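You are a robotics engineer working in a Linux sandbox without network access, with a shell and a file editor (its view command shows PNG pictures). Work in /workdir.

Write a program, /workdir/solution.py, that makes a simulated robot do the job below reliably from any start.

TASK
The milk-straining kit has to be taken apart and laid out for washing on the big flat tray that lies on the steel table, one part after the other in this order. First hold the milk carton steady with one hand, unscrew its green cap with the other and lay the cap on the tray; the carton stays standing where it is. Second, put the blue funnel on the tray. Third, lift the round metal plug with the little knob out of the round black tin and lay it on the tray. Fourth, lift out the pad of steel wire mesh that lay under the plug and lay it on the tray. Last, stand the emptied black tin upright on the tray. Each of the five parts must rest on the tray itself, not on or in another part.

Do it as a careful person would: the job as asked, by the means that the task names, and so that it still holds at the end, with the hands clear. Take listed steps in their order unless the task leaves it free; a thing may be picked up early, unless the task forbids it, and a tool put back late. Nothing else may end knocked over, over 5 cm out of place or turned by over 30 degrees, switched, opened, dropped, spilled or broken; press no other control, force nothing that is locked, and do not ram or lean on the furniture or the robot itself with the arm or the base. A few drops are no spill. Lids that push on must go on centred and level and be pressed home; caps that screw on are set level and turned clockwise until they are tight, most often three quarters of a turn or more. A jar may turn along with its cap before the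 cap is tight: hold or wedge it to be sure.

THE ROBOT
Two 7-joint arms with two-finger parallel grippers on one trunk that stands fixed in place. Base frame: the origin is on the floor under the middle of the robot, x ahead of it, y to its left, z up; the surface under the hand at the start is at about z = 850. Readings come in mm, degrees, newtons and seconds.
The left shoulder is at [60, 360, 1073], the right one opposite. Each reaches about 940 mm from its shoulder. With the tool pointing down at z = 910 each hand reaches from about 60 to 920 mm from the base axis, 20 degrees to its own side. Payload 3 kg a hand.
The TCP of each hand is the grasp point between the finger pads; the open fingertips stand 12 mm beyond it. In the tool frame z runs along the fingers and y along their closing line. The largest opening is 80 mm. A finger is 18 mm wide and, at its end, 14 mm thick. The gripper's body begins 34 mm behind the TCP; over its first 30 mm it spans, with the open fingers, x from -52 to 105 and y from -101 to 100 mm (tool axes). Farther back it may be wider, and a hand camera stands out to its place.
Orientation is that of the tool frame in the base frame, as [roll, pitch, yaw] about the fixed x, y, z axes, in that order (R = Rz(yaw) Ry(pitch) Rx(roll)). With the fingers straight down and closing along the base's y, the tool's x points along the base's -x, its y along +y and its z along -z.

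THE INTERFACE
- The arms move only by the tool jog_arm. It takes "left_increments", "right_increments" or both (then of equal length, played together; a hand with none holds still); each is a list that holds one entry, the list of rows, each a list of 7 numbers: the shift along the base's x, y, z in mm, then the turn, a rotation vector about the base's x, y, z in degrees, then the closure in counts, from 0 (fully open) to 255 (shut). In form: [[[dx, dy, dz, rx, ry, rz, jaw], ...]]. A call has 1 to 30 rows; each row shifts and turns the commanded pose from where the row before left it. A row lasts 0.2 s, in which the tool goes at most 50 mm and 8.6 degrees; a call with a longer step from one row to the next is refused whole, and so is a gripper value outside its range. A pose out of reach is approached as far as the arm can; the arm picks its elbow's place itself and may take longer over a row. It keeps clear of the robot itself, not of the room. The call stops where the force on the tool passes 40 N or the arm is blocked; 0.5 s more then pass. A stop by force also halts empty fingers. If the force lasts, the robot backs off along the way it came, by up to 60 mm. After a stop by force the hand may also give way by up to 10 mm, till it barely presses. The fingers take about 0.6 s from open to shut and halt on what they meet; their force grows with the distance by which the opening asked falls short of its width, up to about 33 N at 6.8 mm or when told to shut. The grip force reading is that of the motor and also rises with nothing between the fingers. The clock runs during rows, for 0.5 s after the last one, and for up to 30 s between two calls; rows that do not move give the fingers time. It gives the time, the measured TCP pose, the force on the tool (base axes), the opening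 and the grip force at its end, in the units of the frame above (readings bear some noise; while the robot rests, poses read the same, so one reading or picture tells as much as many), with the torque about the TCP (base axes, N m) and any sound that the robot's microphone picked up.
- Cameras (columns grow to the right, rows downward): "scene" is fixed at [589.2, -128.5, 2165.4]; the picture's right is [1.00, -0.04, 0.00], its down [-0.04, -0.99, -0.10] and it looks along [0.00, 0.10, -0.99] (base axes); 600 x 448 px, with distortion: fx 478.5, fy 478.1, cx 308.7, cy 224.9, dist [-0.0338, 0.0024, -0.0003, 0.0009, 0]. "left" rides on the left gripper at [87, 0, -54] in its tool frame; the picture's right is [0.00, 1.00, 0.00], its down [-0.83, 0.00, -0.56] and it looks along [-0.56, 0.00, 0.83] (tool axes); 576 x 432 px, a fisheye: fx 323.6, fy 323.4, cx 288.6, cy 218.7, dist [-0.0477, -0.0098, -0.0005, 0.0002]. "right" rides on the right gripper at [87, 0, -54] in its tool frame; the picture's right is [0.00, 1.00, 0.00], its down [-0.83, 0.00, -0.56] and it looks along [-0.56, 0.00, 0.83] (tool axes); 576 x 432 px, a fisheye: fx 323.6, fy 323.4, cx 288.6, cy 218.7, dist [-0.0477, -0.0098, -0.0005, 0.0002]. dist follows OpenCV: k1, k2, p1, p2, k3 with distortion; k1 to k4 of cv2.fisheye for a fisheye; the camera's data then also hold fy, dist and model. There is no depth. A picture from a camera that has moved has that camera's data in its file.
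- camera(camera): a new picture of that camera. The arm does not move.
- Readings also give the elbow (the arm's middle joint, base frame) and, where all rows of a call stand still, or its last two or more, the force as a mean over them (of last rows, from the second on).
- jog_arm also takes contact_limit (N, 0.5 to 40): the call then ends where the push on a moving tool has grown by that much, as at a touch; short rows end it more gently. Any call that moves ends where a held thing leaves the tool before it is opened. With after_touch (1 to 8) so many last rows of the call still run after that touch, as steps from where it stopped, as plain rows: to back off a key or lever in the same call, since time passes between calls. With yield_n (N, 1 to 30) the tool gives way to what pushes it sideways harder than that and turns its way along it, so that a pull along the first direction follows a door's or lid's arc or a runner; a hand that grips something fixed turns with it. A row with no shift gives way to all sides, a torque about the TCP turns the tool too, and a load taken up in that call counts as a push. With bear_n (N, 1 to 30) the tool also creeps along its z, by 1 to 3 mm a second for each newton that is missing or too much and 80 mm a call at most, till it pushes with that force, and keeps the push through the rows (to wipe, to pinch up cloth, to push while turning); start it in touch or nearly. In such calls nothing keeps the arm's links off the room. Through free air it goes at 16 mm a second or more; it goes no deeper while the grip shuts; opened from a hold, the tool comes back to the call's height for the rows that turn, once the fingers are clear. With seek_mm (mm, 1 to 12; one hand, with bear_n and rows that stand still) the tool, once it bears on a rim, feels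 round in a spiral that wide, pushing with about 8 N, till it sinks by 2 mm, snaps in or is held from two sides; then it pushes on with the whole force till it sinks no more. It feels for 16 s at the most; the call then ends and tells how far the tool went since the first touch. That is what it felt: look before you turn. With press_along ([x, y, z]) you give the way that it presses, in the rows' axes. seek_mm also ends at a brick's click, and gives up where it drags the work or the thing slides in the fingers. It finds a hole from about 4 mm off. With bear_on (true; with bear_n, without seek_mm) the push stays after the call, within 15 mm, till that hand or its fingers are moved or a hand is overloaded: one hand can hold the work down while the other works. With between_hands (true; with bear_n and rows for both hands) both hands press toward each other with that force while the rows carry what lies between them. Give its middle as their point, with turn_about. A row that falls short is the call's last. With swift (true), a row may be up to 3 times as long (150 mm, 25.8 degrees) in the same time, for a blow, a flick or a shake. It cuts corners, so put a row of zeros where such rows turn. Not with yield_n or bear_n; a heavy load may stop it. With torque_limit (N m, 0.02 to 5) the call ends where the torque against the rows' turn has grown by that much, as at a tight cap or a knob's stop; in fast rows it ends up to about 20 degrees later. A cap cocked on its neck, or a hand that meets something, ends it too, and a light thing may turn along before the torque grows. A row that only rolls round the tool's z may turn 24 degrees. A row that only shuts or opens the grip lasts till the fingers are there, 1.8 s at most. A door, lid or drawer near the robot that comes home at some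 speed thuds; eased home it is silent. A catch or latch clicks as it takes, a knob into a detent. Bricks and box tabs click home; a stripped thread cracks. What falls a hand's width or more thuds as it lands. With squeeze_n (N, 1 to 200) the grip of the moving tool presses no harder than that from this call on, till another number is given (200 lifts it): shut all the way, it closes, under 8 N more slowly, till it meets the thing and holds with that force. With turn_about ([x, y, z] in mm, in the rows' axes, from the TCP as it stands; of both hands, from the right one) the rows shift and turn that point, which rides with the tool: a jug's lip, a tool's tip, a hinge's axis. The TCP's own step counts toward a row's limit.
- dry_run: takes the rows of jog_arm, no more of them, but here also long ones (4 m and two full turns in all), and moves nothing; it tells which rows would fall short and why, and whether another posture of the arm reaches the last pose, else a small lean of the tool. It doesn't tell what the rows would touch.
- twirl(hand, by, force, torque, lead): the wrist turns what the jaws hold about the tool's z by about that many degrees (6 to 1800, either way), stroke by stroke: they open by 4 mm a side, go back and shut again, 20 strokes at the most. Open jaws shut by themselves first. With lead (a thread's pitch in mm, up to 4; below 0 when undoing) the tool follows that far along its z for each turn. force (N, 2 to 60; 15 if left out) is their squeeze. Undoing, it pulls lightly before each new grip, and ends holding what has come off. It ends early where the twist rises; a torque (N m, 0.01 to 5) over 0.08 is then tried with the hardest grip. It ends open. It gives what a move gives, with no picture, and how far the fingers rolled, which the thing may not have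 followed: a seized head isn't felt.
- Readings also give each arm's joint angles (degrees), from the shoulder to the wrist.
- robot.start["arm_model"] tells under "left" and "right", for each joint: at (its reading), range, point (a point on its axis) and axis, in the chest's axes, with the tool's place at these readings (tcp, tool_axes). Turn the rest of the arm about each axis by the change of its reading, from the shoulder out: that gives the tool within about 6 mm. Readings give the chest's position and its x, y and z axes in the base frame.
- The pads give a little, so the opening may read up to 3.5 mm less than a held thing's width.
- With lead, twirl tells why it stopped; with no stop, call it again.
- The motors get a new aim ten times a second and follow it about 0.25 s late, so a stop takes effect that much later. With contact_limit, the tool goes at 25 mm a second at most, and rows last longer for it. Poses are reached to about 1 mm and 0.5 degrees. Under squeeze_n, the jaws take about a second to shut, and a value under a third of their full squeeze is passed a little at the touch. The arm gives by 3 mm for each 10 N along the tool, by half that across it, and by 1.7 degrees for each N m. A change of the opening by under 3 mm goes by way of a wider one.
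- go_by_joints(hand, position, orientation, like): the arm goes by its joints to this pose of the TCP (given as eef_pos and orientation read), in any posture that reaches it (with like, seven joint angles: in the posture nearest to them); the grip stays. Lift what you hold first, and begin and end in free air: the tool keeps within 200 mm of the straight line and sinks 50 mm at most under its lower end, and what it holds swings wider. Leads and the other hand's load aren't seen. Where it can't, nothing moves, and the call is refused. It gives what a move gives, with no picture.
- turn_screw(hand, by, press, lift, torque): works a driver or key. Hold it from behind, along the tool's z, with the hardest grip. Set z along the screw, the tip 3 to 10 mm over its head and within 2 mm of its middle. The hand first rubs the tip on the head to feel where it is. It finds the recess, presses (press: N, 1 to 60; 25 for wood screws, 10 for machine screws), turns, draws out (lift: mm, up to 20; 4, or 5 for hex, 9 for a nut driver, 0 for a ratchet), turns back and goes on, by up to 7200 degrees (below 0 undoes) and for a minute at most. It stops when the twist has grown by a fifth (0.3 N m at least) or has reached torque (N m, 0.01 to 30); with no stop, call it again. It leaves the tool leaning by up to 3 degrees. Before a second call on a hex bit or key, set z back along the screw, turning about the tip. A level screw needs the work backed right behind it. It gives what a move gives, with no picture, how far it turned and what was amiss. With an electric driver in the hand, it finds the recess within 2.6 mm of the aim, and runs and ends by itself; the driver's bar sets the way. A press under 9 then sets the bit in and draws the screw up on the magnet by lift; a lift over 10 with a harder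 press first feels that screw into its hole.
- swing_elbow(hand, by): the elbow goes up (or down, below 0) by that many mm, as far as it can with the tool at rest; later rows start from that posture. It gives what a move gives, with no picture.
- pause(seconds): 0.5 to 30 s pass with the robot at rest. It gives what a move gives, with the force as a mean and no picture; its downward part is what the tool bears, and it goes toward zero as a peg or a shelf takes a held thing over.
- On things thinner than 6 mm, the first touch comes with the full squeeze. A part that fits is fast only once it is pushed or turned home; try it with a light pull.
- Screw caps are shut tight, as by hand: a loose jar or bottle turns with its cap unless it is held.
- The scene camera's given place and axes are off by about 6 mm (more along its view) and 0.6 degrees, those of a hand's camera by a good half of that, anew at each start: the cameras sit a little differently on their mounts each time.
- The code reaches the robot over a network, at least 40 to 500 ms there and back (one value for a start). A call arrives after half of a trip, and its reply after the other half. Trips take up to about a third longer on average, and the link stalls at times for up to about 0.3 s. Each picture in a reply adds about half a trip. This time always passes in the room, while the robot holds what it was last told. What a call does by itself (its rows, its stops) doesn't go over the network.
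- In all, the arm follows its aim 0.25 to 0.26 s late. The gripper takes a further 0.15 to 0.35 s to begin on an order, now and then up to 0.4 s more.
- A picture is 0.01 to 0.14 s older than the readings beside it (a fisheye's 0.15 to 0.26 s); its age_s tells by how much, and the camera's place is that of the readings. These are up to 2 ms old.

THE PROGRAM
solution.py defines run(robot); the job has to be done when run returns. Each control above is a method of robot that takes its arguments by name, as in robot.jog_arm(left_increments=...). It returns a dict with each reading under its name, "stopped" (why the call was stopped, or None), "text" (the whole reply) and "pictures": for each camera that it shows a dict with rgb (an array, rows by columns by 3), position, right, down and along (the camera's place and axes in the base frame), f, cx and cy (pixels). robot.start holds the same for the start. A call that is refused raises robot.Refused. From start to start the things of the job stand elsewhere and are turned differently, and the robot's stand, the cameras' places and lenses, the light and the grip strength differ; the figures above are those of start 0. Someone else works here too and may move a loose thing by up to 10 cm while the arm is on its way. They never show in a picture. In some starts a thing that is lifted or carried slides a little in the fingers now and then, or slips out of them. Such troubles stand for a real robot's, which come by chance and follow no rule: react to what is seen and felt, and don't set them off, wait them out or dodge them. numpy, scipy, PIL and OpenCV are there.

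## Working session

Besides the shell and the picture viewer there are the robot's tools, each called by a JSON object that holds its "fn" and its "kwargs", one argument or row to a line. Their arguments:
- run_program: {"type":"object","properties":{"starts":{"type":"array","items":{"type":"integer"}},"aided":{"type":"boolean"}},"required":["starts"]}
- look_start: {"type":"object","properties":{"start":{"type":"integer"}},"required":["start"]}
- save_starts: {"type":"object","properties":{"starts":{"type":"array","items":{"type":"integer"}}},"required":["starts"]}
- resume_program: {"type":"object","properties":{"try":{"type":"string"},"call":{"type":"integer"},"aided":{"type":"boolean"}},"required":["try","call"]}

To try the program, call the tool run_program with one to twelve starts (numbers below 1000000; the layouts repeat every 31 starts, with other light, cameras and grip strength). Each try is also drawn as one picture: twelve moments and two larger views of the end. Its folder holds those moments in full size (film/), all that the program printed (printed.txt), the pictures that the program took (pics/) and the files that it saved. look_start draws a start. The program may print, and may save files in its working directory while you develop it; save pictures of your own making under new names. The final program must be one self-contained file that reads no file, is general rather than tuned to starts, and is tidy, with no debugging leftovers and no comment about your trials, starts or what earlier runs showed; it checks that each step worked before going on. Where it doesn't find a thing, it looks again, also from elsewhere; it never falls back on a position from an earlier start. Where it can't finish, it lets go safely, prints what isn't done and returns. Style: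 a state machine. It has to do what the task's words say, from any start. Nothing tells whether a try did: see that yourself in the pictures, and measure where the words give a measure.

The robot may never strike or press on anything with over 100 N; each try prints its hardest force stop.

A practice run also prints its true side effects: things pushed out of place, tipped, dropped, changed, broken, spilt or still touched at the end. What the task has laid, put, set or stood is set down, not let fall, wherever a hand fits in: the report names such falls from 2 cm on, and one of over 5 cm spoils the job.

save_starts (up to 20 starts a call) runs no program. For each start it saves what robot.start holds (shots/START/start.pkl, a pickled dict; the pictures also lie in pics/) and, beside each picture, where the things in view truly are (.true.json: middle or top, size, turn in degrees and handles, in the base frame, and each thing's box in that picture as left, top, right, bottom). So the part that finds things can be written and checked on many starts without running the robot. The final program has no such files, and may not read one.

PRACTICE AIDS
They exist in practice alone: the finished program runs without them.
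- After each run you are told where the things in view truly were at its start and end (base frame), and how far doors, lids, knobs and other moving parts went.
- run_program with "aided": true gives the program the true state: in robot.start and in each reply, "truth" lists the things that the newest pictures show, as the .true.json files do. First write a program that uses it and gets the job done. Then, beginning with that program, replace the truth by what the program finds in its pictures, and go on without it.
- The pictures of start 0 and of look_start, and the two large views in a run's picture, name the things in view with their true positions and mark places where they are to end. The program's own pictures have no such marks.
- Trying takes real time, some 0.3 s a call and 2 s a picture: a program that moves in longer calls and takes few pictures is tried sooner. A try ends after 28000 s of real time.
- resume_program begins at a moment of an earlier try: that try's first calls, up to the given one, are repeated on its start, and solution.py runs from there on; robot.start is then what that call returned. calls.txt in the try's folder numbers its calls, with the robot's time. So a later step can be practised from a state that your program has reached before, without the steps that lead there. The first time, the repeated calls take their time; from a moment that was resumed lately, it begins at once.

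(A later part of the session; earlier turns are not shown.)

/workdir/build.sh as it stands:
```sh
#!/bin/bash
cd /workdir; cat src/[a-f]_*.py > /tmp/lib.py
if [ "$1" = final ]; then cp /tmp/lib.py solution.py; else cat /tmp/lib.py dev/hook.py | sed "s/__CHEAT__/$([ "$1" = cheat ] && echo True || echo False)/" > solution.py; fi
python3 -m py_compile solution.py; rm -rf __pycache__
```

```bash
cd /workdir; cat src/c_see.py
```

```text
# ---------------------------------------------------------------------------- pictures

Fit = namedtuple("Fit", "score seen thing")
NO_FIT = Fit(0.0, 0.0, None)

# The outline of an open finger's black pad, as the camera sees it on the tool's plane x = 9.
PAD_OUTLINE = np.array([(40.6, -14.3), (49.2, -5.8), (49.2, 9.7), (39.6, 9.7), (37.1, 5.7),
                        (34.1, 1.7), (33.1, -3.3), (33.1, -14.3)])
WORK_AREA = (np.array([720.0, -80.0]), 620)     # middle and half width of what is searched


def lens(picture, points):
    """Pixels of points that are given in the axes of the picture's fisheye camera."""
    radius = np.hypot(points[..., 0], points[..., 1]) + 1e-9
    angle = np.arctan2(radius, points[..., 2])
    scale = angle * np.polyval([*picture["dist"][::-1], 1], angle ** 2) / radius
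    return np.stack([picture["f"] * points[..., 0] * scale + picture["cx"],
                     picture["fy"] * points[..., 1] * scale + picture["cy"]], -1).astype(np.float32)


def sample(image, pixels):
    return cv2.remap(image, pixels[..., 0], pixels[..., 1], cv2.INTER_LINEAR)


def blur(image, sigma):
    return cv2.GaussianBlur(image.astype(np.float32), (0, 0), sigma)


def square(half, step):
    """The offsets of a square grid; columns run along x and rows along y."""
    ticks = np.arange(-round(half / step), round(half / step) + 1) * step
    return np.stack(np.meshgrid(ticks, ticks), -1)


def drawn(outlines, half, step):
    """Convex outlines (point sets round the origin), filled in on such a grid."""
    n = round(half / step)
    image = np.zeros((2 * n + 1, 2 * n + 1), np.uint8)
    for points in outlines:
        hull = cv2.convexHull(np.round((points / step + n) * 16).astype(np.int32))
        cv2.fillConvexPoly(image, hull, 255, shift=4)
    return image / np.float32(255)


def slopes(image, sigma):
    smooth = blur(image, sigma)
    return cv2.Sobel(smooth, -1, 1, 0, scale=1 / 8) + 1j * cv2.Sobel(smooth, -1, 0, 1, scale=1 / 8)


def edges(image, valid, sigma, contrast):
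    """Edge directions as complex numbers whose size nears 1 where the step passes the contrast."""
    slope = slopes(image, sigma) * sigma * 2.5
    usable = blur(valid, sigma) > 0.97
    return slope / np.sqrt(np.abs(slope) ** 2 + contrast ** 2) * usable, usable


def agreement(field, kernel):
    """How well a kernel of edge directions agrees with a field of them, at every shift."""
    return sum(cv2.matchTemplate(np.float32(part(field)), np.float32(part(kernel)), cv2.TM_CCORR)
               for part in (np.real, np.imag)) / np.abs(kernel).sum()


def doubled(field):
    """Edge directions regardless of which side is the brighter."""
    return field ** 2 / (np.abs(field) + 1e-6)


def peak(scores):
    """The best score, its cell, and its offset from the middle in fractions of cells."""
    row, col = np.unravel_index(scores.argmax(), scores.shape)
    offset = np.array([col, row]) - (np.array(scores.shape[::-1]) - 1) / 2
    for i, (line, at) in enumerate(((scores[row], col), (scores[:, col], row))):
        if 0 < at < len(line) - 1:
            a, b, c = line[at - 1:at + 2]
            offset[i] += 0.5 * (a - c) / min(a - 2 * b + c, -1e-9)
    return float(scores[row, col]), (row, col), offset


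def mount_error(picture):
    """How far the camera sits off its given place (tool axes), judged by the open fingers."""
    grid, rays, spots = square(26, 0.25), [], []
    middle = np.array([42.0, -2.0])
    kernel = slopes(drawn([PAD_OUTLINE - middle], 15, 0.25), 1.5)
    for side in (-1, 1):
        plane = np.dstack([np.full(grid.shape[:2], 9), (grid + middle) * [side, 1]])
        patch = sample(picture["rgb"], lens(picture, (plane - CAMERA_AT) @ CAMERA_AXES.T))
        dark = -np.log(patch.mean(2) + 8)
        score, _, offset = peak(agreement(edges(dark, np.ones_like(dark), 2, 0.4)[0], kernel))
        if score < 0.4:
            return None
        rays.append(np.r_[9, (middle + offset * 0.25) * [side, 1]] - CAMERA_AT)
        spots.append(np.r_[9, middle * [side, 1]])
    across = [np.eye(3) - np.outer(ray, ray) / (ray @ ray) for ray in rays]
    return np.linalg.solve(sum(across), sum(a @ s for a, s in zip(across, spots))) - CAMERA_AT


class View:
    """A hand camera's picture, with what the robot itself hides in it."""

    def __init__(self, picture, error, gains, opening, hiding):
        self.picture, self.hiding = picture, hiding
        self.axes = np.array([picture["right"], picture["down"], picture["along"]])
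        self.eye = picture["position"] + self.axes.T @ CAMERA_AXES @ error
        self.rgb = picture["rgb"].astype(np.float32) * np.float32(gains)
        free = np.zeros(self.rgb.shape[:2], np.uint8)
        cv2.circle(free, (round(picture["cx"]), round(picture["cy"])), round(picture["f"] * 0.99), 1, -1)

        def pixels(points):
            seen = (np.array(points, float) - CAMERA_AT - error) @ CAMERA_AXES.T
            return np.round(lens(picture, seen)).astype(np.int32)

        for side in (-1, 1):
            for section in (((-1, 12), (16, 12), (-1, -7), (16, -7)),
                            ((7, -4), (16, -4), (5, -36), (29, -20), (29, -36))):
                finger = [(x, side * (opening / 2 + y), z) for y, z in section for x in (-11, 11)]
                cv2.fillConvexPoly(free, cv2.convexHull(pixels(finger)), 0)
        body = pixels([(18, y, -31) for y in np.linspace(-160, 160, 17)])
        cv2.fillPoly(free, [np.r_[body, [[999, 999], [-999, 999]]].astype(np.int32)], 0)
        self.free = free.astype(np.float32)

    def flat(self, feature, xy, z, half, step):
        """A feature of the picture, laid on the level z round xy, and where it can be used."""
        grid = square(half, step)
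        rays = np.dstack([grid + xy, np.full(grid.shape[:2], z)]) - self.eye
        pixels = lens(self.picture, rays @ self.axes.T)
        valid = sample(self.free, pixels) > 0.99
        rays = np.float32(rays / norm(rays)[..., None])
        for ball in self.hiding:
            to = ball[:3] - self.eye
            valid &= rays @ np.float32(to) < np.sqrt(max(to @ to - ball[3] ** 2, 0))
        return sample(feature(self.rgb), pixels), valid

    def cast(self, points, z):
        """Where points appear on the level z."""
        return self.eye[:2] + (points[:, :2] - self.eye[:2]) * (
            (self.eye[2] - z) / np.maximum(self.eye[2] - points[:, 2:], 1))


def grey_gains(view):
    """Gains that make the steel in front of the robot grey."""
    rgb, valid = view.flat(np.asarray, np.array([750, 0]), TABLE, 300, 6)
    colours = rgb[valid] + 1
    return np.median(colours.mean(1, keepdims=True) / colours, 0)


def greenness(rgb):
    return (rgb[..., 1] - np.maximum(rgb[..., 0], rgb[..., 2])) / (rgb[..., 1] + 8)


def blueness(rgb):
    return (rgb[..., 2] - rgb[..., :2].mean(-1)) / (rgb[..., 2] + 8)


def brownness(rgb):
    red, green, blue = np.moveaxis(rgb, -1, 0)
    return (red - blue) / (red + 8) * (green > blue) * (red > 1.2 * green)


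def lightness(rgb):
    return np.log(rgb.mean(-1) + 8)


def darkness(rgb):
    return -lightness(rgb)


def roughness(rgb):
    light = lightness(rgb)
    return np.log(blur(cv2.medianBlur(np.abs(light - blur(light, 2)), 5), 1.5) + 0.03)


def hulls(name, thing):
    """The thing as convex pieces, each a set of points."""
    if name == "carton":
        (a, b), top = CARTON_HALF, CARTON_SHOULDER - TABLE
        corners = [(u * a, v * (b - 1), top - drop) for u in (-1, 1) for v in (-1, 1) for drop in (0, 12)]
        pieces = [np.array(corners + [(-a, 0, top - 28), (a, 0, top - 28)])]
    else:
        ring = heading(np.arange(0, 360, 10))
        rings = [np.c_[ring * r, np.full(len(ring), h)] for r, h in PROFILE[name]]
        pieces = [np.r_[a, b] for a, b in zip(rings, rings[1:])]
    return [piece @ turn("z", thing.yaw).T + [*thing.xy, thing.z] for piece in pieces]


# How each thing stands out: (feature, its step at the outline, height of the outline, half size).
LOOKS = {
    "carton": (greenness, 0.25, CARTON_SHOULDER - TABLE, 75),
    "cap": (greenness, 0.25, 8, 25),
    "funnel": (blueness, 0.25, 8, 110),
    "plug": (lightness, 0.15, 3, 50),
    "pad": (roughness, 0.4, 18, 80),
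    "tin": (darkness, 0.4, 75, 150),
}


def fit(view, name, guess, reach, turns=(0,)):
    """The place near the guess, and the turn among those given, where the outline fits best."""
    feature, contrast, height, size = LOOKS[name]
    level = guess.z + height
    step = max(norm(np.r_[guess.xy, level] - view.eye) / 330, (size + reach) / 140, size / 45, 0.9)
    field, usable = edges(*view.flat(feature, guess.xy, level, size + reach, step), 1.3, contrast)
    sides = doubled if name == "plug" else np.asarray       # a mirror may be the brighter or the darker
    best = NO_FIT
    for angle in turns:
        thing = Thing(guess.xy, guess.z, guess.yaw + angle, guess.lying)
        outlines = [view.cast(piece, level) - guess.xy for piece in hulls(name, thing)]
        kernel = slopes(drawn(outlines, size, step), 0.8)
        score, (row, col), offset = peak(agreement(sides(field), sides(kernel)))
        if score > best.score:
            weight = np.abs(kernel)
            seen = (usable[row:row + len(weight), col:col + len(weight)] * weight).sum() / weight.sum()
            thing.xy = guess.xy + offset * step
            best = Fit(score, seen, thing)
    return best


def refine(view, name, guess, reach):
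    """Fit from coarse to fine; the score is that of the part of the outline in view."""
    if name == "carton":
        passes = [(reach, range(-90, 90, 6)), (10, range(-6, 7, 2)), (4, np.arange(-2, 2.1, 0.5))]
    else:
        passes = [(reach, (0,)), (10, (0,)), (4, (0,))]
    for reach, turns in passes:
        found = fit(view, name, guess, reach, turns)
        if found.seen < 0.3:
            return NO_FIT
        guess = found.thing
    return Fit(found.score / max(found.seen, 0.6), found.seen, guess)


# The colours by which things are found from afar: (feature, its least value, least area).
PATCHES = {"carton": (greenness, 0.2, 2500), "funnel": (blueness, 0.3, 2500),
           "tin": (brownness, 0.22, 2500)}


def search(view, name):
    """The best fit at any patch of the thing's colour; for a small thing, all round the camera."""
    if name not in PATCHES:
        return max((refine(view, name, Thing(view.eye[:2] + offset), 85)
                    for offset in square(300, 150).reshape(-1, 2)), key=lambda found: found.score)
    feature, least, area = PATCHES[name]
    level = TABLE + (4 if name == "tin" else LOOKS[name][2])
    image, valid = view.flat(feature, WORK_AREA[0], level, WORK_AREA[1], 4)
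    labels, count = ndimage.label(ndimage.binary_closing((blur(image, 1) > least) & valid))
    sizes = np.bincount(labels.ravel(), minlength=count + 1)[1:] * 16
    places = square(WORK_AREA[1], 4) + WORK_AREA[0]
    fits = [refine(view, name, Thing(places[labels == i + 1].mean(0)), 70)
            for i in np.argsort(-sizes)[:4] if sizes[i] > area]
    return max(fits, key=lambda found: found.score, default=NO_FIT)


def capped(view, carton):
    """Whether the green cap sits on the carton's white neck."""
    green, valid = view.flat(greenness, carton.xy, CAP_TOP, 6, 1)
    return (green[valid] > 0.15).sum() >= 0.6 * valid.sum()


def fit_tray(views, middle, reach, yaws, step):
    """Where the tray's rim fits best on the straight edges of all the views."""
    size = norm(TRAY_HALF) + 10
    field, weight = 0, 0
    for view in views:
        light, valid = view.flat(lightness, middle, TRAY_TOP - 4, size + reach, step / 2)
        directions, usable = edges(light, valid, 1.2, 0.06)
        field, weight = field + doubled(directions), weight + usable
    field = field / np.maximum(weight, 1)
    field = (blur(field.real, 1.5) + 1j * blur(field.imag, 1.5))[::2, ::2]
    corners = (TRAY_HALF - 4) * [(1, 1), (1, -1), (-1, -1), (-1, 1)]
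    best = NO_FIT
    for yaw in yaws:
        kernel = doubled(slopes(drawn([corners @ turn("z", yaw)[:2, :2].T], size, step), 0.9))
        score, _, offset = peak(agreement(field, kernel))
        if score > best.score:
            best = Fit(score, 1.0, Thing(middle + offset * step, TABLE, yaw))
    return best


def search_tray(views, guess=None):
    if guess is None:
        rough = fit_tray(views, np.array([850.0, -80.0]), 320, range(0, 180, 2), 6)
    else:
        rough = fit_tray(views, guess.xy, 120, guess.yaw + np.arange(-30, 31, 2), 6)
    if rough.thing is None:
        return NO_FIT
    return fit_tray(views, rough.thing.xy, 16, rough.thing.yaw + np.arange(-2, 2.1, 0.5), 4)
```

```bash
cd /workdir; cat src/d_plan.py
```

```text
# ---------------------------------------------------------------------------- planning

Hold = namedtuple("Hold", "score hand tcp axes back joints")

# Ways to hold the carton from the side that stay under the hand that turns the cap:
# (slope of the fingers, height of the TCP, depth of the TCP in the carton, camera on top).
HOLD_STYLES = [(0, TABLE + 172, 22, False), (5, TABLE + 170, 22, False), (10, TABLE + 164, 20, False),
               (18, TABLE + 155, 17, False), (25, TABLE + 145, 14, False),
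               (0, TABLE + 120, 22, True), (8, TABLE + 112, 16, True)]
HOLD_ENTRIES = [(65, 0), (48, 0), (60, 30), (55, 55), (35, 62), (20, 68)]     # from so far back and up
CAP_GRIP = CAP_TOP + 2
TRAVEL = CAP_TOP + 55        # at this height an empty hand passes over everything
SWING_HEIGHTS = (TRAVEL + 40, TRAVEL + 90, TRAVEL + 150)     # where the holding hand may turn over
CEILING = ([590, 640, 705, 745, 770, 790], [1360, 1300, 1200, 1110, 1040, 950])    # by level reach
REACH = 785                  # level distance from the shoulder at which a hand can still set down


def side_axes(direction, slope, camera_up):
    frame = turn("z", direction) @ turn("y", slope)
    z, x = frame[:, 0], frame[:, 2] * (1 if camera_up else -1)
    return np.stack([x, np.cross(z, x), z], 1)


def plan_holds(arms, things, hands=HANDS):
    """All ways to hold the carton while the other hand is on the cap, the roomiest first."""
    carton = things["carton"]
    solids = blocks({n: t for n, t in things.items() if n not in ("carton", "cap")})
    carton_block = blocks({"carton": carton})
    random = np.random.default_rng(0)
    holds = []
    for hand in hands:
        arm, turner = arms[hand], arms[OTHER[hand]]
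        yaw = bearing(carton.xy - turner.shoulder)
        q_cap, cap_slack = turner.upright([[*carton.xy, CAP_GRIP + up, yaw, 0, 0] for up in (0, 70)])
        if cap_slack.min() < 3:
            continue
        sweep = [(*(carton.xy + 80 * heading(a)), CAP_GRIP + up, 30)
                 for a in range(0, 360, 30) for up in (62, 110, 160)]
        taken = np.concatenate([*turner.links(q_cap), sweep, [(*carton.xy, CAP_GRIP + 220, 50)]])
        for direction in (carton.yaw, carton.yaw + 180):
            for slope, height, depth, camera_up in HOLD_STYLES:
                axes = side_axes(direction, slope, camera_up)
                tcp = np.r_[carton.xy - (CARTON_HALF[0] - depth) * heading(direction), height]
                backs = [tcp + np.r_[-far * heading(direction), up] for far, up in HOLD_ENTRIES]
                ways = [hand_balls(np.linspace(tcp, back, 6), np.array([axes] * 6)) for back in backs]
                rooms = [min(gap(way, solids).min(), 3 * gap(way[2:, FINGERS:], carton_block).min())
                         for way in ways]
                entry = np.argmax(np.minimum(rooms, 27) - 1.5 * np.arange(len(rooms)))
                back = backs[entry]
                seeds = random.uniform([-60, -50, -50, 70, -160, -20, -200],
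                                       [90, 60, 50, 165, 160, 170, 110], (40, 7))
                q, slack = arm.inverse(tcp, axes, seeds, 40)
                q, slack = q[slack > 4], slack[slack > 4]
                if not len(q):
                    continue
                q_back, slack_back = arm.inverse(back, axes, q)
                q_up, slack_up = arm.inverse(np.r_[back[:2], TRAVEL + 40], axes, q_back)
                links = np.concatenate([arm.links(q), arm.links(q_back)], 1)
                score = np.min([
                    np.minimum(np.minimum(slack, slack_back), slack_up + 3) * 2.5,
                    apart(links, taken) * 0.8,
                    gap(links, np.concatenate([solids, carton_block])),
                    (links[..., 2] - links[..., 3]).min(1) - CLUTTER + 15,
                    np.full(len(q), min(rooms[entry] * 1.5, 40) - entry)], 0)
                elbow = arm.forward(q)[2][:, 3, 2]
                score += 0.03 * (elbow - 1390) - 0.04 * np.abs(q[:, 2]) - 8 * camera_up
                best = score.argmax()
                holds.append(Hold(score[best], hand, tcp, axes, back, q_back[best]))
    return sorted(holds, key=lambda hold: -hold.score)


def yaws_for(arm, xy):
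    """The turns of the tool that are worth trying over a place."""
    return bearing(xy - arm.shoulder) + arm.side * np.arange(-105, 200, 15)


def room(arm, poses, solids, other, load=None):
    """How much room the arm has at each pose, from its joints' ends, the things and the other arm."""
    q, slack = arm.upright(poses)
    balls = arm.bulk(q)
    if load is not None:
        balls = np.concatenate([balls, hand_balls(poses[:, :3], tool_axes(poses), load)], 1)
    return np.min([slack * 4, gap(balls, solids), apart(balls, other) - 10], 0)


def plan_look(arm, target, height, now, solids, other):
    """A pose whose camera looks at the target from that height, from straight above if it can."""
    poses, costs = [], []
    for lean, tilt in ((0, 18), (0, 30), (16, 0), (30, 0), (42, -10)):
        for yaw in yaws_for(arm, target[:2]):
            for up in (0, 50, 100):
                angles = [yaw, tilt, 0]
                back = (height + up - target[2]) * np.tan(np.radians(lean))
                eye = np.r_[target[:2] - back * heading(yaw), height + up]
                poses.append(np.r_[eye - tool_axes(np.r_[eye, angles]) @ CAMERA_AT, angles])
                costs.append(lean * 0.7 + tilt * 0.1 + up * 0.1 + abs(yaw - now[3]) * 0.04)
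    poses = np.array(poses)
    rooms = room(arm, poses, solids, other)
    best = np.argmax(np.minimum(rooms, 35) - costs - 100 * (rooms < 10))
    return poses[best] if rooms[best] >= 10 else None


def lift_needed(balls, solids, tray):
    """By how much each set of balls has to rise to pass over the things and the clutter."""
    side = level_gap(balls, solids)
    margin = np.where(solids[:, 6] > CLUTTER, 30, 18)
    over = np.where(side < balls[..., 3, None] + margin, solids[:, 6], TABLE).max(-1)
    over_tray = (np.abs(local(balls[..., :2], tray)) + balls[..., 3, None] < TRAY_HALF).all(-1)
    over = np.where(over_tray, over, np.maximum(over, CLUTTER))
    return (over + 14 - balls[..., 2] + balls[..., 3]).max(-1)


def plan_path(arm, start, goal, things, other, load=None):
    """Poses from start to goal: an empty hand passes over everything, a load is carried low."""
    solids, count = blocks(things), 22
    line = goal[:2] - start[:2]
    across = heading(bearing(line) + 90)
    bends = [(0.5, 0)] + [(t, d * s) for t in (0.3, 0.7) for d in (70, 150, 240) for s in (-1, 1)]
    best, best_cost = None, np.inf
    for t, aside in bends:
        corners = np.array([start[:2], start[:2] + line * t + across * aside, goal[:2]])
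        gone = np.r_[0, np.cumsum(norm(np.diff(corners, axis=0)) + 1e-3)]
        path = np.linspace(start, goal, count)
        for i in (0, 1):
            path[:, i] = np.interp(np.linspace(0, gone[-1], count), gone, corners[:, i])
        ceiling = np.interp(norm(path[:, :2] - arm.shoulder), *CEILING)
        cruise = np.minimum(np.maximum(path[:, 2], TRAVEL), ceiling) if load is None else 0
        path[:, 2] = min(start[2], goal[2], TABLE + 150)
        for _ in range(2):
            balls = arm.bulk(arm.upright(path)[0])
            if load is not None:
                balls = np.concatenate([balls, hand_balls(path[:, :3], tool_axes(path), load)], 1)
            path[:, 2] += np.maximum(lift_needed(balls, solids, things["tray"]), 0)
        z = np.r_[start[2], np.maximum(ndimage.maximum_filter1d(path[:, 2], 3), cruise), goal[2]]
        path[:, 2] = np.minimum(np.maximum.accumulate(z), np.maximum.accumulate(z[::-1])[::-1])[1:-1]
        path = np.array([start, *path, goal])
        q, slack = arm.upright(path[1:])
        free = apart(arm.bulk(q), other)
        cost = norm(np.diff(path[:, :3], axis=0)).sum() + 3 * path[:, 2].mean()
        cost += 15 * max(35 - free[2:].min(), 0) + 15 * max(6 - slack.min(), 0)
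        if slack.min() > 1.2 and free.min() > min(12, free[0] - 1) and cost < best_cost:
            best, best_cost = path, cost
            if load is None and aside == 0 and free.min() > 35:
                break
    return best


def plan_swing(arm, start, goal, solids, other):
    """Postures that lead from one to another by the joints, clear of the things and the other arm."""
    random = np.random.default_rng(0)
    best, best_score = None, 15
    for spread in [0] + [25] * 40:
        via = np.clip((start + goal) / 2 + random.normal(0, 1, 7) * spread, arm.low + 5, arm.high - 5)
        way = np.r_[np.linspace(start, via, 12), np.linspace(via, goal, 12)]
        balls = arm.bulk(way)
        own = apart(balls[:, -len(HAND_BALLS):], np.array([(*arm.shoulder, z, 80) for z in (900, 1073)]))
        height = (balls[:, 4:, 2] - balls[:, 4:, 3]).min() - CLUTTER
        score = min(gap(balls, solids).min(), apart(balls, other).min(), own.min(), height, 60)
        score -= spread * 0.5
        if score > best_score:
            best, best_score = way[[6, 12, 18, 23]], score
    return best


# How each part is gripped: height of the TCP over its foot, opening on the way down,
# squeeze, and the least and greatest opening that mean it is held.
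Grip = namedtuple("Grip", "height opening squeeze least most")
GRIPS = {"cap": Grip(14, 56, 25, 20, 31), "funnel": Grip(102, 60, 25, 9, 24),
         "plug": Grip(23, 50, 30, 12, 24), "pad": Grip(17, 80, 5, 35, 74),
         "tin": Grip(50, 44, 200, 1.5, 12)}


def underside(opening):
    """Points of the hand (tool axes) that would meet the tin first."""
    half = opening / 2
    points = [(17, y, -34) for y in np.linspace(0, 92, 24)] + [(17, 97, -37), (20, 101, -45), (28, 103, -68)]
    points += [(9, half + 14, 12), (9, half + 14, -4), (10, half + 26, -22)]
    points += [(-x, y, z) for x, y, z in points]
    points += [(-53, 18, -43), (74, 13, -63), (93, 13, -49), (111, 13, -71)]
    return np.array(points + [(x, -y, z) for x, y, z in points])


def inside(thing, tin):
    return norm(thing.xy - tin.xy) < TIN_WALL


def lowest_in_tin(poses, tin, opening):
    """The least height of the TCP at which the hand keeps off the tin's rim and floor."""
    points = np.einsum("nij,kj->nki", tool_axes(poses), underside(opening))
    walled = norm(points[..., :2] + poses[:, None, :2] - tin.xy) > TIN_WALL - 4
    return (np.where(walled, tin.z + 76, FLOOR + 2) - points[..., 2]).max(1)


def plan_grasp(arm, part, things, now, other):
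    """The best pose to grip a part, and its score; below 0 there is none.

    The hand is as wide as the tin: it gets deep into it only off the middle, rolled to one side.
    The pad is therefore gripped at such a place, and has to be slid there first.
    """
    thing, grip, tin = things[part], GRIPS[part], things["tin"]
    yaws = yaws_for(arm, thing.xy)
    height = thing.z + grip.height
    beside = {n: t for n, t in things.items() if n not in (part, "tray")}
    if part == "tin":
        poses = np.array([[*(thing.xy + side * TIN_WALL * heading(yaw + 90)), height, yaw, 0, 0]
                          for yaw in yaws for side in (-1, 1)])
        costs = 0.02 * norm(poses[:, :2] - arm.shoulder)
    elif inside(thing, tin):
        beside = {n: t for n, t in beside.items() if not inside(t, tin)}
        if part == "pad":
            poses = np.array([[*(tin.xy + 2.7 * roll * heading(yaw + 90)), height, yaw, 0, roll]
                              for yaw in yaws for roll in (-10, 10)])
        else:
            poses = np.array([[*thing.xy, height, yaw, 0, roll] for yaw in yaws for roll in range(-20, 21, 10)])
        poses[:, 2] = np.maximum(height, lowest_in_tin(poses, tin, grip.opening))
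        level = np.c_[np.tile(thing.xy, (len(poses), 1)), poses[:, 2:5], np.zeros(len(poses))]
        costs = 2 * poses[:, 2] + 0.3 * np.abs(poses[:, 5]) + 0.2 * norm(poses[:, :2] - thing.xy)
        costs += (part == "pad") * lowest_in_tin(level, tin, grip.opening)
    else:
        poses = np.array([[*thing.xy, height, yaw, 0, 0] for yaw in yaws])
        costs = np.zeros(len(poses))
    solids = blocks(beside)
    rooms = np.minimum(room(arm, poses, solids, other), room(arm, poses + [0, 0, 80, 0, 0, 0], solids, other))
    scores = np.minimum(rooms, 40) - (costs - costs.min()) - 0.03 * np.abs(poses[:, 3] - now[3])
    best = np.argmax(scores - 1000 * (rooms < 6))
    return poses[best], max(scores[best], 0) if rooms[best] >= 6 else -1


def load_balls(part, foot, pose):
    """Balls round the foot of a held part, in the tool's axes."""
    radius = 78 if part == "funnel" else FOOT[part]
    ring = heading(np.arange(0, 360, 20 if radius > 50 else 60)) * max(radius - 10, 0)
    points = np.c_[np.r_[ring, ring[::2] / 2], np.full(len(ring) * 3 // 2, 10)] + foot
    return np.c_[(points - pose[:3]) @ tool_axes(pose), np.full(len(points), 10)]


# The radius that each part covers, and that it claims on the tray with room for the fingers.
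FOOT = {part: max(PROFILE[part])[0] for part in PARTS}
CLAIM = {"cap": 25, "funnel": 78, "plug": 42, "pad": 55, "tin": 108}


def plan_layout(arms, things, hands, barred):
    """A spot on the tray for each part in hands (part: the hands that can bring it), and the cost.

    The first part keeps off the barred spots; parts that are not listed stay where they are.
    """
    tray = things["tray"]
    grid = square(TRAY_HALF[0], 12).reshape(-1, 2)
    grid = grid[(np.abs(grid) < TRAY_HALF - 30).all(1)]
    spots = grid @ turn("z", tray.yaw)[:2, :2].T + tray.xy

    def squeeze(slack):
        return np.exp(np.clip(-slack / 12, -20, 12))

    def crowding(part, name, xy):
        need = CLAIM[part] + CLAIM.get(name, 120) + 22 * ("funnel" in (part, name))
        return squeeze(norm(spots - xy) - need)

    alone = {}
    for part, able in hands.items():
        far = np.min([norm(spots - arms[hand].shoulder) for hand in able], 0) - 95 * (part == "tin")
        alone[part] = squeeze((TRAY_HALF - np.abs(grid)).min(1) - 16 - CLAIM[part])
        alone[part] += squeeze((REACH - far) * 2 + 12) + far / 1500
        for name, thing in things.items():
            if name not in hands and name != "tray":
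                alone[part] += crowding(part, name, thing.xy)
    for spot in barred:
        alone[next(iter(hands))] += 1e4 * (norm(spots - spot) < 35)
    random = np.random.default_rng(0)
    best, best_cost = None, np.inf
    for _ in range(40):
        chosen = {}
        for part in list(random.permutation(list(hands))) * 5:
            costs = alone[part] + sum(crowding(part, name, spots[i])
                                      for name, i in chosen.items() if name != part)
            chosen[part] = np.argmin(costs if part in chosen else costs * random.uniform(1, 6, len(costs)))
        cost = sum(alone[part][i] + sum(crowding(part, name, spots[j])[i] / 2
                                        for name, j in chosen.items() if name != part)
                   for part, i in chosen.items())
        if cost < best_cost:
            best, best_cost = chosen, cost
    return {part: spots[i] for part, i in best.items()}, best_cost


def able_hands(arms, thing):
    """The hands that can be expected to reach a thing that stands on the table."""
    able = [hand for hand in HANDS if 300 < norm(thing.xy - arms[hand].shoulder) < 760]
    return able or list(HANDS)



def on_tray(part, things):
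    """Whether a part rests on the tray's floor, clear of its rim and of the other parts."""
    thing = things[part]
    clear = [norm(thing.xy - things[name].xy) - FOOT[part] - FOOT[name]
             for name in PARTS if name != part and name in things]
    return min([*clear, *(TRAY_HALF - 12 - FOOT[part] - np.abs(local(thing.xy, things["tray"])))]) > 0


def rest_height(part, xy, things):
    """The height of what a part at this place would rest on."""
    if part == "plug" and "pad" in things and norm(xy - things["pad"].xy) < 30:
        return things["pad"].z + 35
    in_tin = part != "tin" and norm(xy - things["tin"].xy) < TIN_WALL
    return FLOOR if in_tin or (np.abs(local(xy, things["tray"])) < TRAY_HALF).all() else TABLE
```

```bash
cd /workdir; cat src/e_body.py; cat dev/hook.py; cat dev/exp.sh
```

```text
# ---------------------------------------------------------------------------- motions

def closure(opening):
    return float(np.clip(255 * (1 - opening / 80), 0, 255))


class Body:
    """The robot's readings, pictures and plain motions."""

    def __init__(self, robot):
        self.robot, self.reading = robot, robot.start
        self.arms = {hand: Arm(robot.start, hand) for hand in HANDS}
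        self.jaw = {hand: 0.0 for hand in HANDS}
        self.errors = {hand: None for hand in HANDS}
        self.gains = {}
        self.lost = False        # whether a held thing has left the fingers since they last moved

    def tcp(self, hand):
        return np.array(self.reading[hand + "_eef_pos"])

    def axes(self, hand):
        return turn("xyz", self.reading[hand + "_orientation"])

    def joints(self, hand):
        return np.array(self.reading[hand + "_joint angles"])

    def opening(self, hand):
        return self.reading[hand + "_grip_width"]

    def pose(self, hand):
        """The pose as tool_axes takes it, with the yaw counted on as the wrist is wound."""
        angles = Rotation.from_matrix(self.axes(hand) @ np.diag([-1.0, 1, -1])).as_euler("ZYX", degrees=True)
        q = self.joints(hand)
        wound = SIDE[hand] * (q[0] + q[2] - q[6])
        angles[0] = wound + wrap(angles[0] - wound)
        return np.r_[self.tcp(hand), angles]

    def other(self, hand):
        """The bulk of the arm that is not this hand's."""
        return self.arms[OTHER[hand]].bulk(self.joints(OTHER[hand]))[0]

    def view(self, hand, picture=None):
        """A new picture; the first one with open fingers also sets the camera's place and colours."""
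        picture = picture or self.robot.camera(camera=hand)["pictures"][hand]
        if self.errors[hand] is None and self.opening(hand) > 78:
            self.errors[hand] = mount_error(picture)
        error = np.zeros(3) if self.errors[hand] is None else self.errors[hand]
        if hand not in self.gains:
            self.gains[hand] = grey_gains(View(picture, error, 1, self.opening(hand), self.other(hand)))
        return View(picture, error, self.gains[hand], self.opening(hand), self.other(hand))

    def call(self, control, **arguments):
        """Run a control and keep its readings; tells why it was stopped, if it was."""
        try:
            self.reading = getattr(self.robot, control)(**arguments)
        except self.robot.Refused as refusal:
            raise Trouble(f"{control} was refused: {refusal}") from None
        return self.reading["stopped"]

    def jog(self, hand, places, frames, **limits):
        """One row to each place and frame in turn; tells whether a touch ended it."""
        places, frames = np.array([self.tcp(hand), *places]), np.array([self.axes(hand), *frames])
        twists = Rotation.from_matrix(frames[1:] @ frames[:-1].transpose(0, 2, 1)).as_rotvec(degrees=True)
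        rows = np.c_[np.diff(places, axis=0), twists, np.full(len(twists), self.jaw[hand])].tolist()
        for first in range(0, len(rows), 30):
            stopped = self.call("jog_arm", **{hand + "_increments": [rows[first:first + 30]]}, **limits)
            if stopped and "left the tool" in stopped:
                self.lost = True
                raise Trouble(f"the part slipped from the {hand} hand")
            if stopped and "as much as was asked" in stopped:
                return True
            if stopped:
                raise Trouble(f"the {hand} arm was stopped: {stopped}")
        if norm(self.tcp(hand) - places[-1]) > 10:
            raise Trouble(f"the {hand} arm fell short")
        return False

    def follow(self, hand, path, step=42):
        """Go through the poses, starting and ending gently, and come to rest."""
        path = np.array([self.pose(hand), *path])
        change = np.diff(path, axis=0)
        rows = np.r_[0, np.cumsum(np.maximum(norm(change[:, :3]) / step, norm(change[:, 3:]) / 7.5) + 1e-6)]
        speeds = np.r_[0.5, np.ones(int(rows[-1])), 0.5, 0.15, 0, 0]
        ticks = np.cumsum(speeds) / speeds.sum() * rows[-1]
        poses = np.stack([np.interp(ticks, rows, column) for column in path.T], 1)
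        self.jog(hand, poses[:, :3], tool_axes(poses))

    def slide(self, hand, place, axes=None, step=20, touch=None):
        """Go straight to a place; with touch (N), tells whether something was met on the way."""
        ends = np.array([self.axes(hand), self.axes(hand) if axes is None else axes])
        twist = Rotation.from_matrix(ends[1] @ ends[0].T).as_rotvec(degrees=True)
        count = int(max(norm(place - self.tcp(hand)) / step, norm(twist) / 4)) + 1
        share = np.r_[np.arange(1, count + 1) / count, 1][:, None]
        frames = Rotation.from_rotvec(share * twist, degrees=True).as_matrix() @ ends[0]
        limits = {"contact_limit": touch} if touch else {}
        return self.jog(hand, self.tcp(hand) + share * (place - self.tcp(hand)), frames, **limits)

    def feel(self, hand, place, axes=None, step=4, touch=3):
        """Slide until something is met; a touch counts only if a second push gets no farther."""
        while self.slide(hand, place, axes, step, touch):
            met = self.tcp(hand)
            if norm(place - met) < 2:
                return False
            probe = met + (place - met) * min(1, 5 / norm(place - met))
            if self.slide(hand, probe, axes, 1, touch) and norm(self.tcp(hand) - met) < 3:
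                self.slide(hand, met, axes)
                return True
        return False

    def rise(self, hand, by, step=20):
        self.slide(hand, self.tcp(hand) + [0, 0, by], step=step)

    def grip(self, hand, opening, squeeze=200):
        """Open or shut the fingers; gives the opening that they came to."""
        self.jaw[hand], self.lost = closure(opening), False
        rows = [[0, 0, 0, 0, 0, 0, self.jaw[hand]]] * (4 if squeeze < 8 else 1)
        self.call("jog_arm", **{hand + "_increments": [rows]}, squeeze_n=squeeze)
        return self.opening(hand)

    def unscrew(self, hand):
        """Turn what is between the fingers for up to two turns; tells whether it came off in them."""
        stopped = self.call("twirl", hand=hand, by=-720, force=30, torque=1.0, lead=-3)
        off = "come off" in (stopped or "")
        self.jaw[hand], self.lost = closure(0 if off else self.opening(hand)), False
        return off

    def swing(self, hand, postures):
        """Go through the postures by the joints."""
        for q, tcp, axes in zip(postures, *self.arms[hand].forward(postures)[:2]):
            angles = Rotation.from_matrix(axes @ turn("y", 1e-3)).as_euler("xyz", degrees=True)
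            stopped = self.call("go_by_joints", hand=hand, position=tcp.tolist(),
                                orientation=angles.tolist(), like=q.tolist())
            if stopped:
                raise Trouble(f"the {hand} arm was stopped: {stopped}")




# ======================= development logging =======================
import pickle as _pk, time as _time
np.set_printoptions(precision=1,suppress=True,linewidth=170)
_N={'carton':'long life milk carton','funnel':'funnel','tray':'baking tray','tin':'cake tin','plug':'plug','pad':'steel scourer','cap':'lid'}
_LOG=open('log.txt','w'); _print=print
def print(*a):
    _print(*a,file=_LOG,flush=True)
    if not str(a[0]).startswith((' ','STATE')): _print(*a)
_CHEAT=__CHEAT__
_T={}; _C={'n':0,'job':None}
def _truth(rep):
    for t in (rep.get('truth') or []):
        for k,v in _N.items():
            if t['name']==v:
                o=_T.get(k); j=_C['job']
                held=j and j.load and j.load.part==k
                if o and not held and np.linalg.norm(np.subtract(o['centre'],t['centre']))>3: print('   TRUTH moved',k,o['centre'],'->',t['centre'],'yaw',t['yaw'],'tilt',t['tilt'])
                _T[k]=t
def _txy(n):
    t=_T[n]; xy=np.array(t['centre'][:2],float)
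    return xy-10*heading(t['yaw']) if n=='funnel' and t['tilt']<20 else xy
class _Rob:
    def __init__(s,r): s.r=r; s.start=r.start; s.Refused=r.Refused; _truth(r.start)
    def __getattr__(s,name):
        def f(**kw):
            _C['n']+=1
            rep=getattr(s.r,name)(**kw); _truth(rep)
            if name!='camera':
                h=kw.get('hand') or ('left' if 'left_increments' in kw else 'right')
                rows=kw.get(h+'_increments',[[]])[0]
                odd=[l[:170] for l in rep['text'].split('\n') if not l.startswith(('left_','right_','chest','t:','stopped','left joints allow','right joints allow'))]
                print(f"  {_C['n']} t={rep['t']} {name[:3]}{len(rows)} {h[0]}",np.array(rep[h+'_eef_pos']),'F',np.array(rep[h+'_contact_force']),'w',rep[h+'_grip_width'],rep[h+'_grip_force'],'q',np.round(rep[h+'_joint angles']).astype(int),(rep['stopped'] or '')[:90],odd or '')
            return rep
        return f
_view=Body.view
def _v(s,hand,picture=None):
    v=_view(s,hand,picture); j=_C['job']
    _pk.dump(dict(pic=v.picture,error=s.errors[hand],gains=s.gains[hand],opening=s.opening(hand),hiding=v.hiding,truth=dict(_T),part=j.part,state=_C.get('state'),hand=hand,
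        things={k:(t.xy,t.z,t.yaw,t.lying) for k,t in j.things.items()}),open(f"v{_C['n']:03d}_{hand[0]}_{_C.get('state')}_{j.part}.pkl",'wb'))
    return v
Body.view=_v
_note=Job.note
def _n(s,name,found):
    if found.thing is None: print('     see',name,'none')
    else: print(f'     see {name} {found.score:.2f} seen {found.seen:.2f}',found.thing.xy,f'z {found.thing.z:.0f} yaw {found.thing.yaw:.1f}','lying'*found.thing.lying,*(('err',found.thing.xy-_txy(name),f"{wrap(found.thing.yaw-_T[name]['yaw'],180):.1f}"*(name in('tray','carton'))) if name in _T else ()))
    if _CHEAT and name in _T and name==(s.part if s.part!='cap' or 'cap' in s.things else 'carton') and _T[name]['tilt']<20 and (found.score<TRUSTED[name] or norm(found.thing.xy-_txy(name))>5) and name in s.things:
        print('     CHEAT',name); found=Fit(1,1,Thing(_txy(name),s.things[name].z,_T[name]['yaw']))
    return _note(s,name,found)
Job.note=_n
def _wrapstate(name):
    f=getattr(Job,name)
    def g(s,*a,**k):
        _C['state']=name; print('STATE',name,s.part,f'cpu {_time.process_time():.0f}'); return f(s,*a,**k)
    g.__name__=name; setattr(Job,name,g)
for _s in ('grasp','survey','reach_carton','hold_carton','unscrew','pick','place','confirm','finish','leave_carton','recover','find','inspect','give_up','release_carton'):
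    if hasattr(Job,_s): _wrapstate(_s)
_refine=refine
def refine(view,name,guess,reach):
    f=_refine(view,name,guess,reach)
    if f.thing is not None and name in _T: print(f'       fit {name} {f.score:.2f} seen {f.seen:.2f} z {f.thing.z:.0f} err',f.thing.xy-_txy(name))
    return f
_run=run
def run(robot):
    init=Job.__init__
    def i(s,r): init(s,r); _C['job']=s
    Job.__init__=i; _run(_Rob(robot)); print('END',_C['job'].done)
#!/bin/bash
# usage: exp.sh start file.py  -> solution.py = lib + experiment (with the start's arm model embedded)
cd /workdir; ./build.sh; python3 - "$1" "$2" <<'P'
import sys,pickle
st=pickle.load(open(f'/workdir/shots/{sys.argv[1]}/start.pkl','rb'))
M={k:st[k] for k in ('arm_model','chest axes','chest position')}
open('/workdir/solution.py','w').write(open('/tmp/lib.py').read()+f'\n_M={M!r}\n'+open(sys.argv[2]).read())
P
python3 -m py_compile solution.py; rm -rf __pycache__
```

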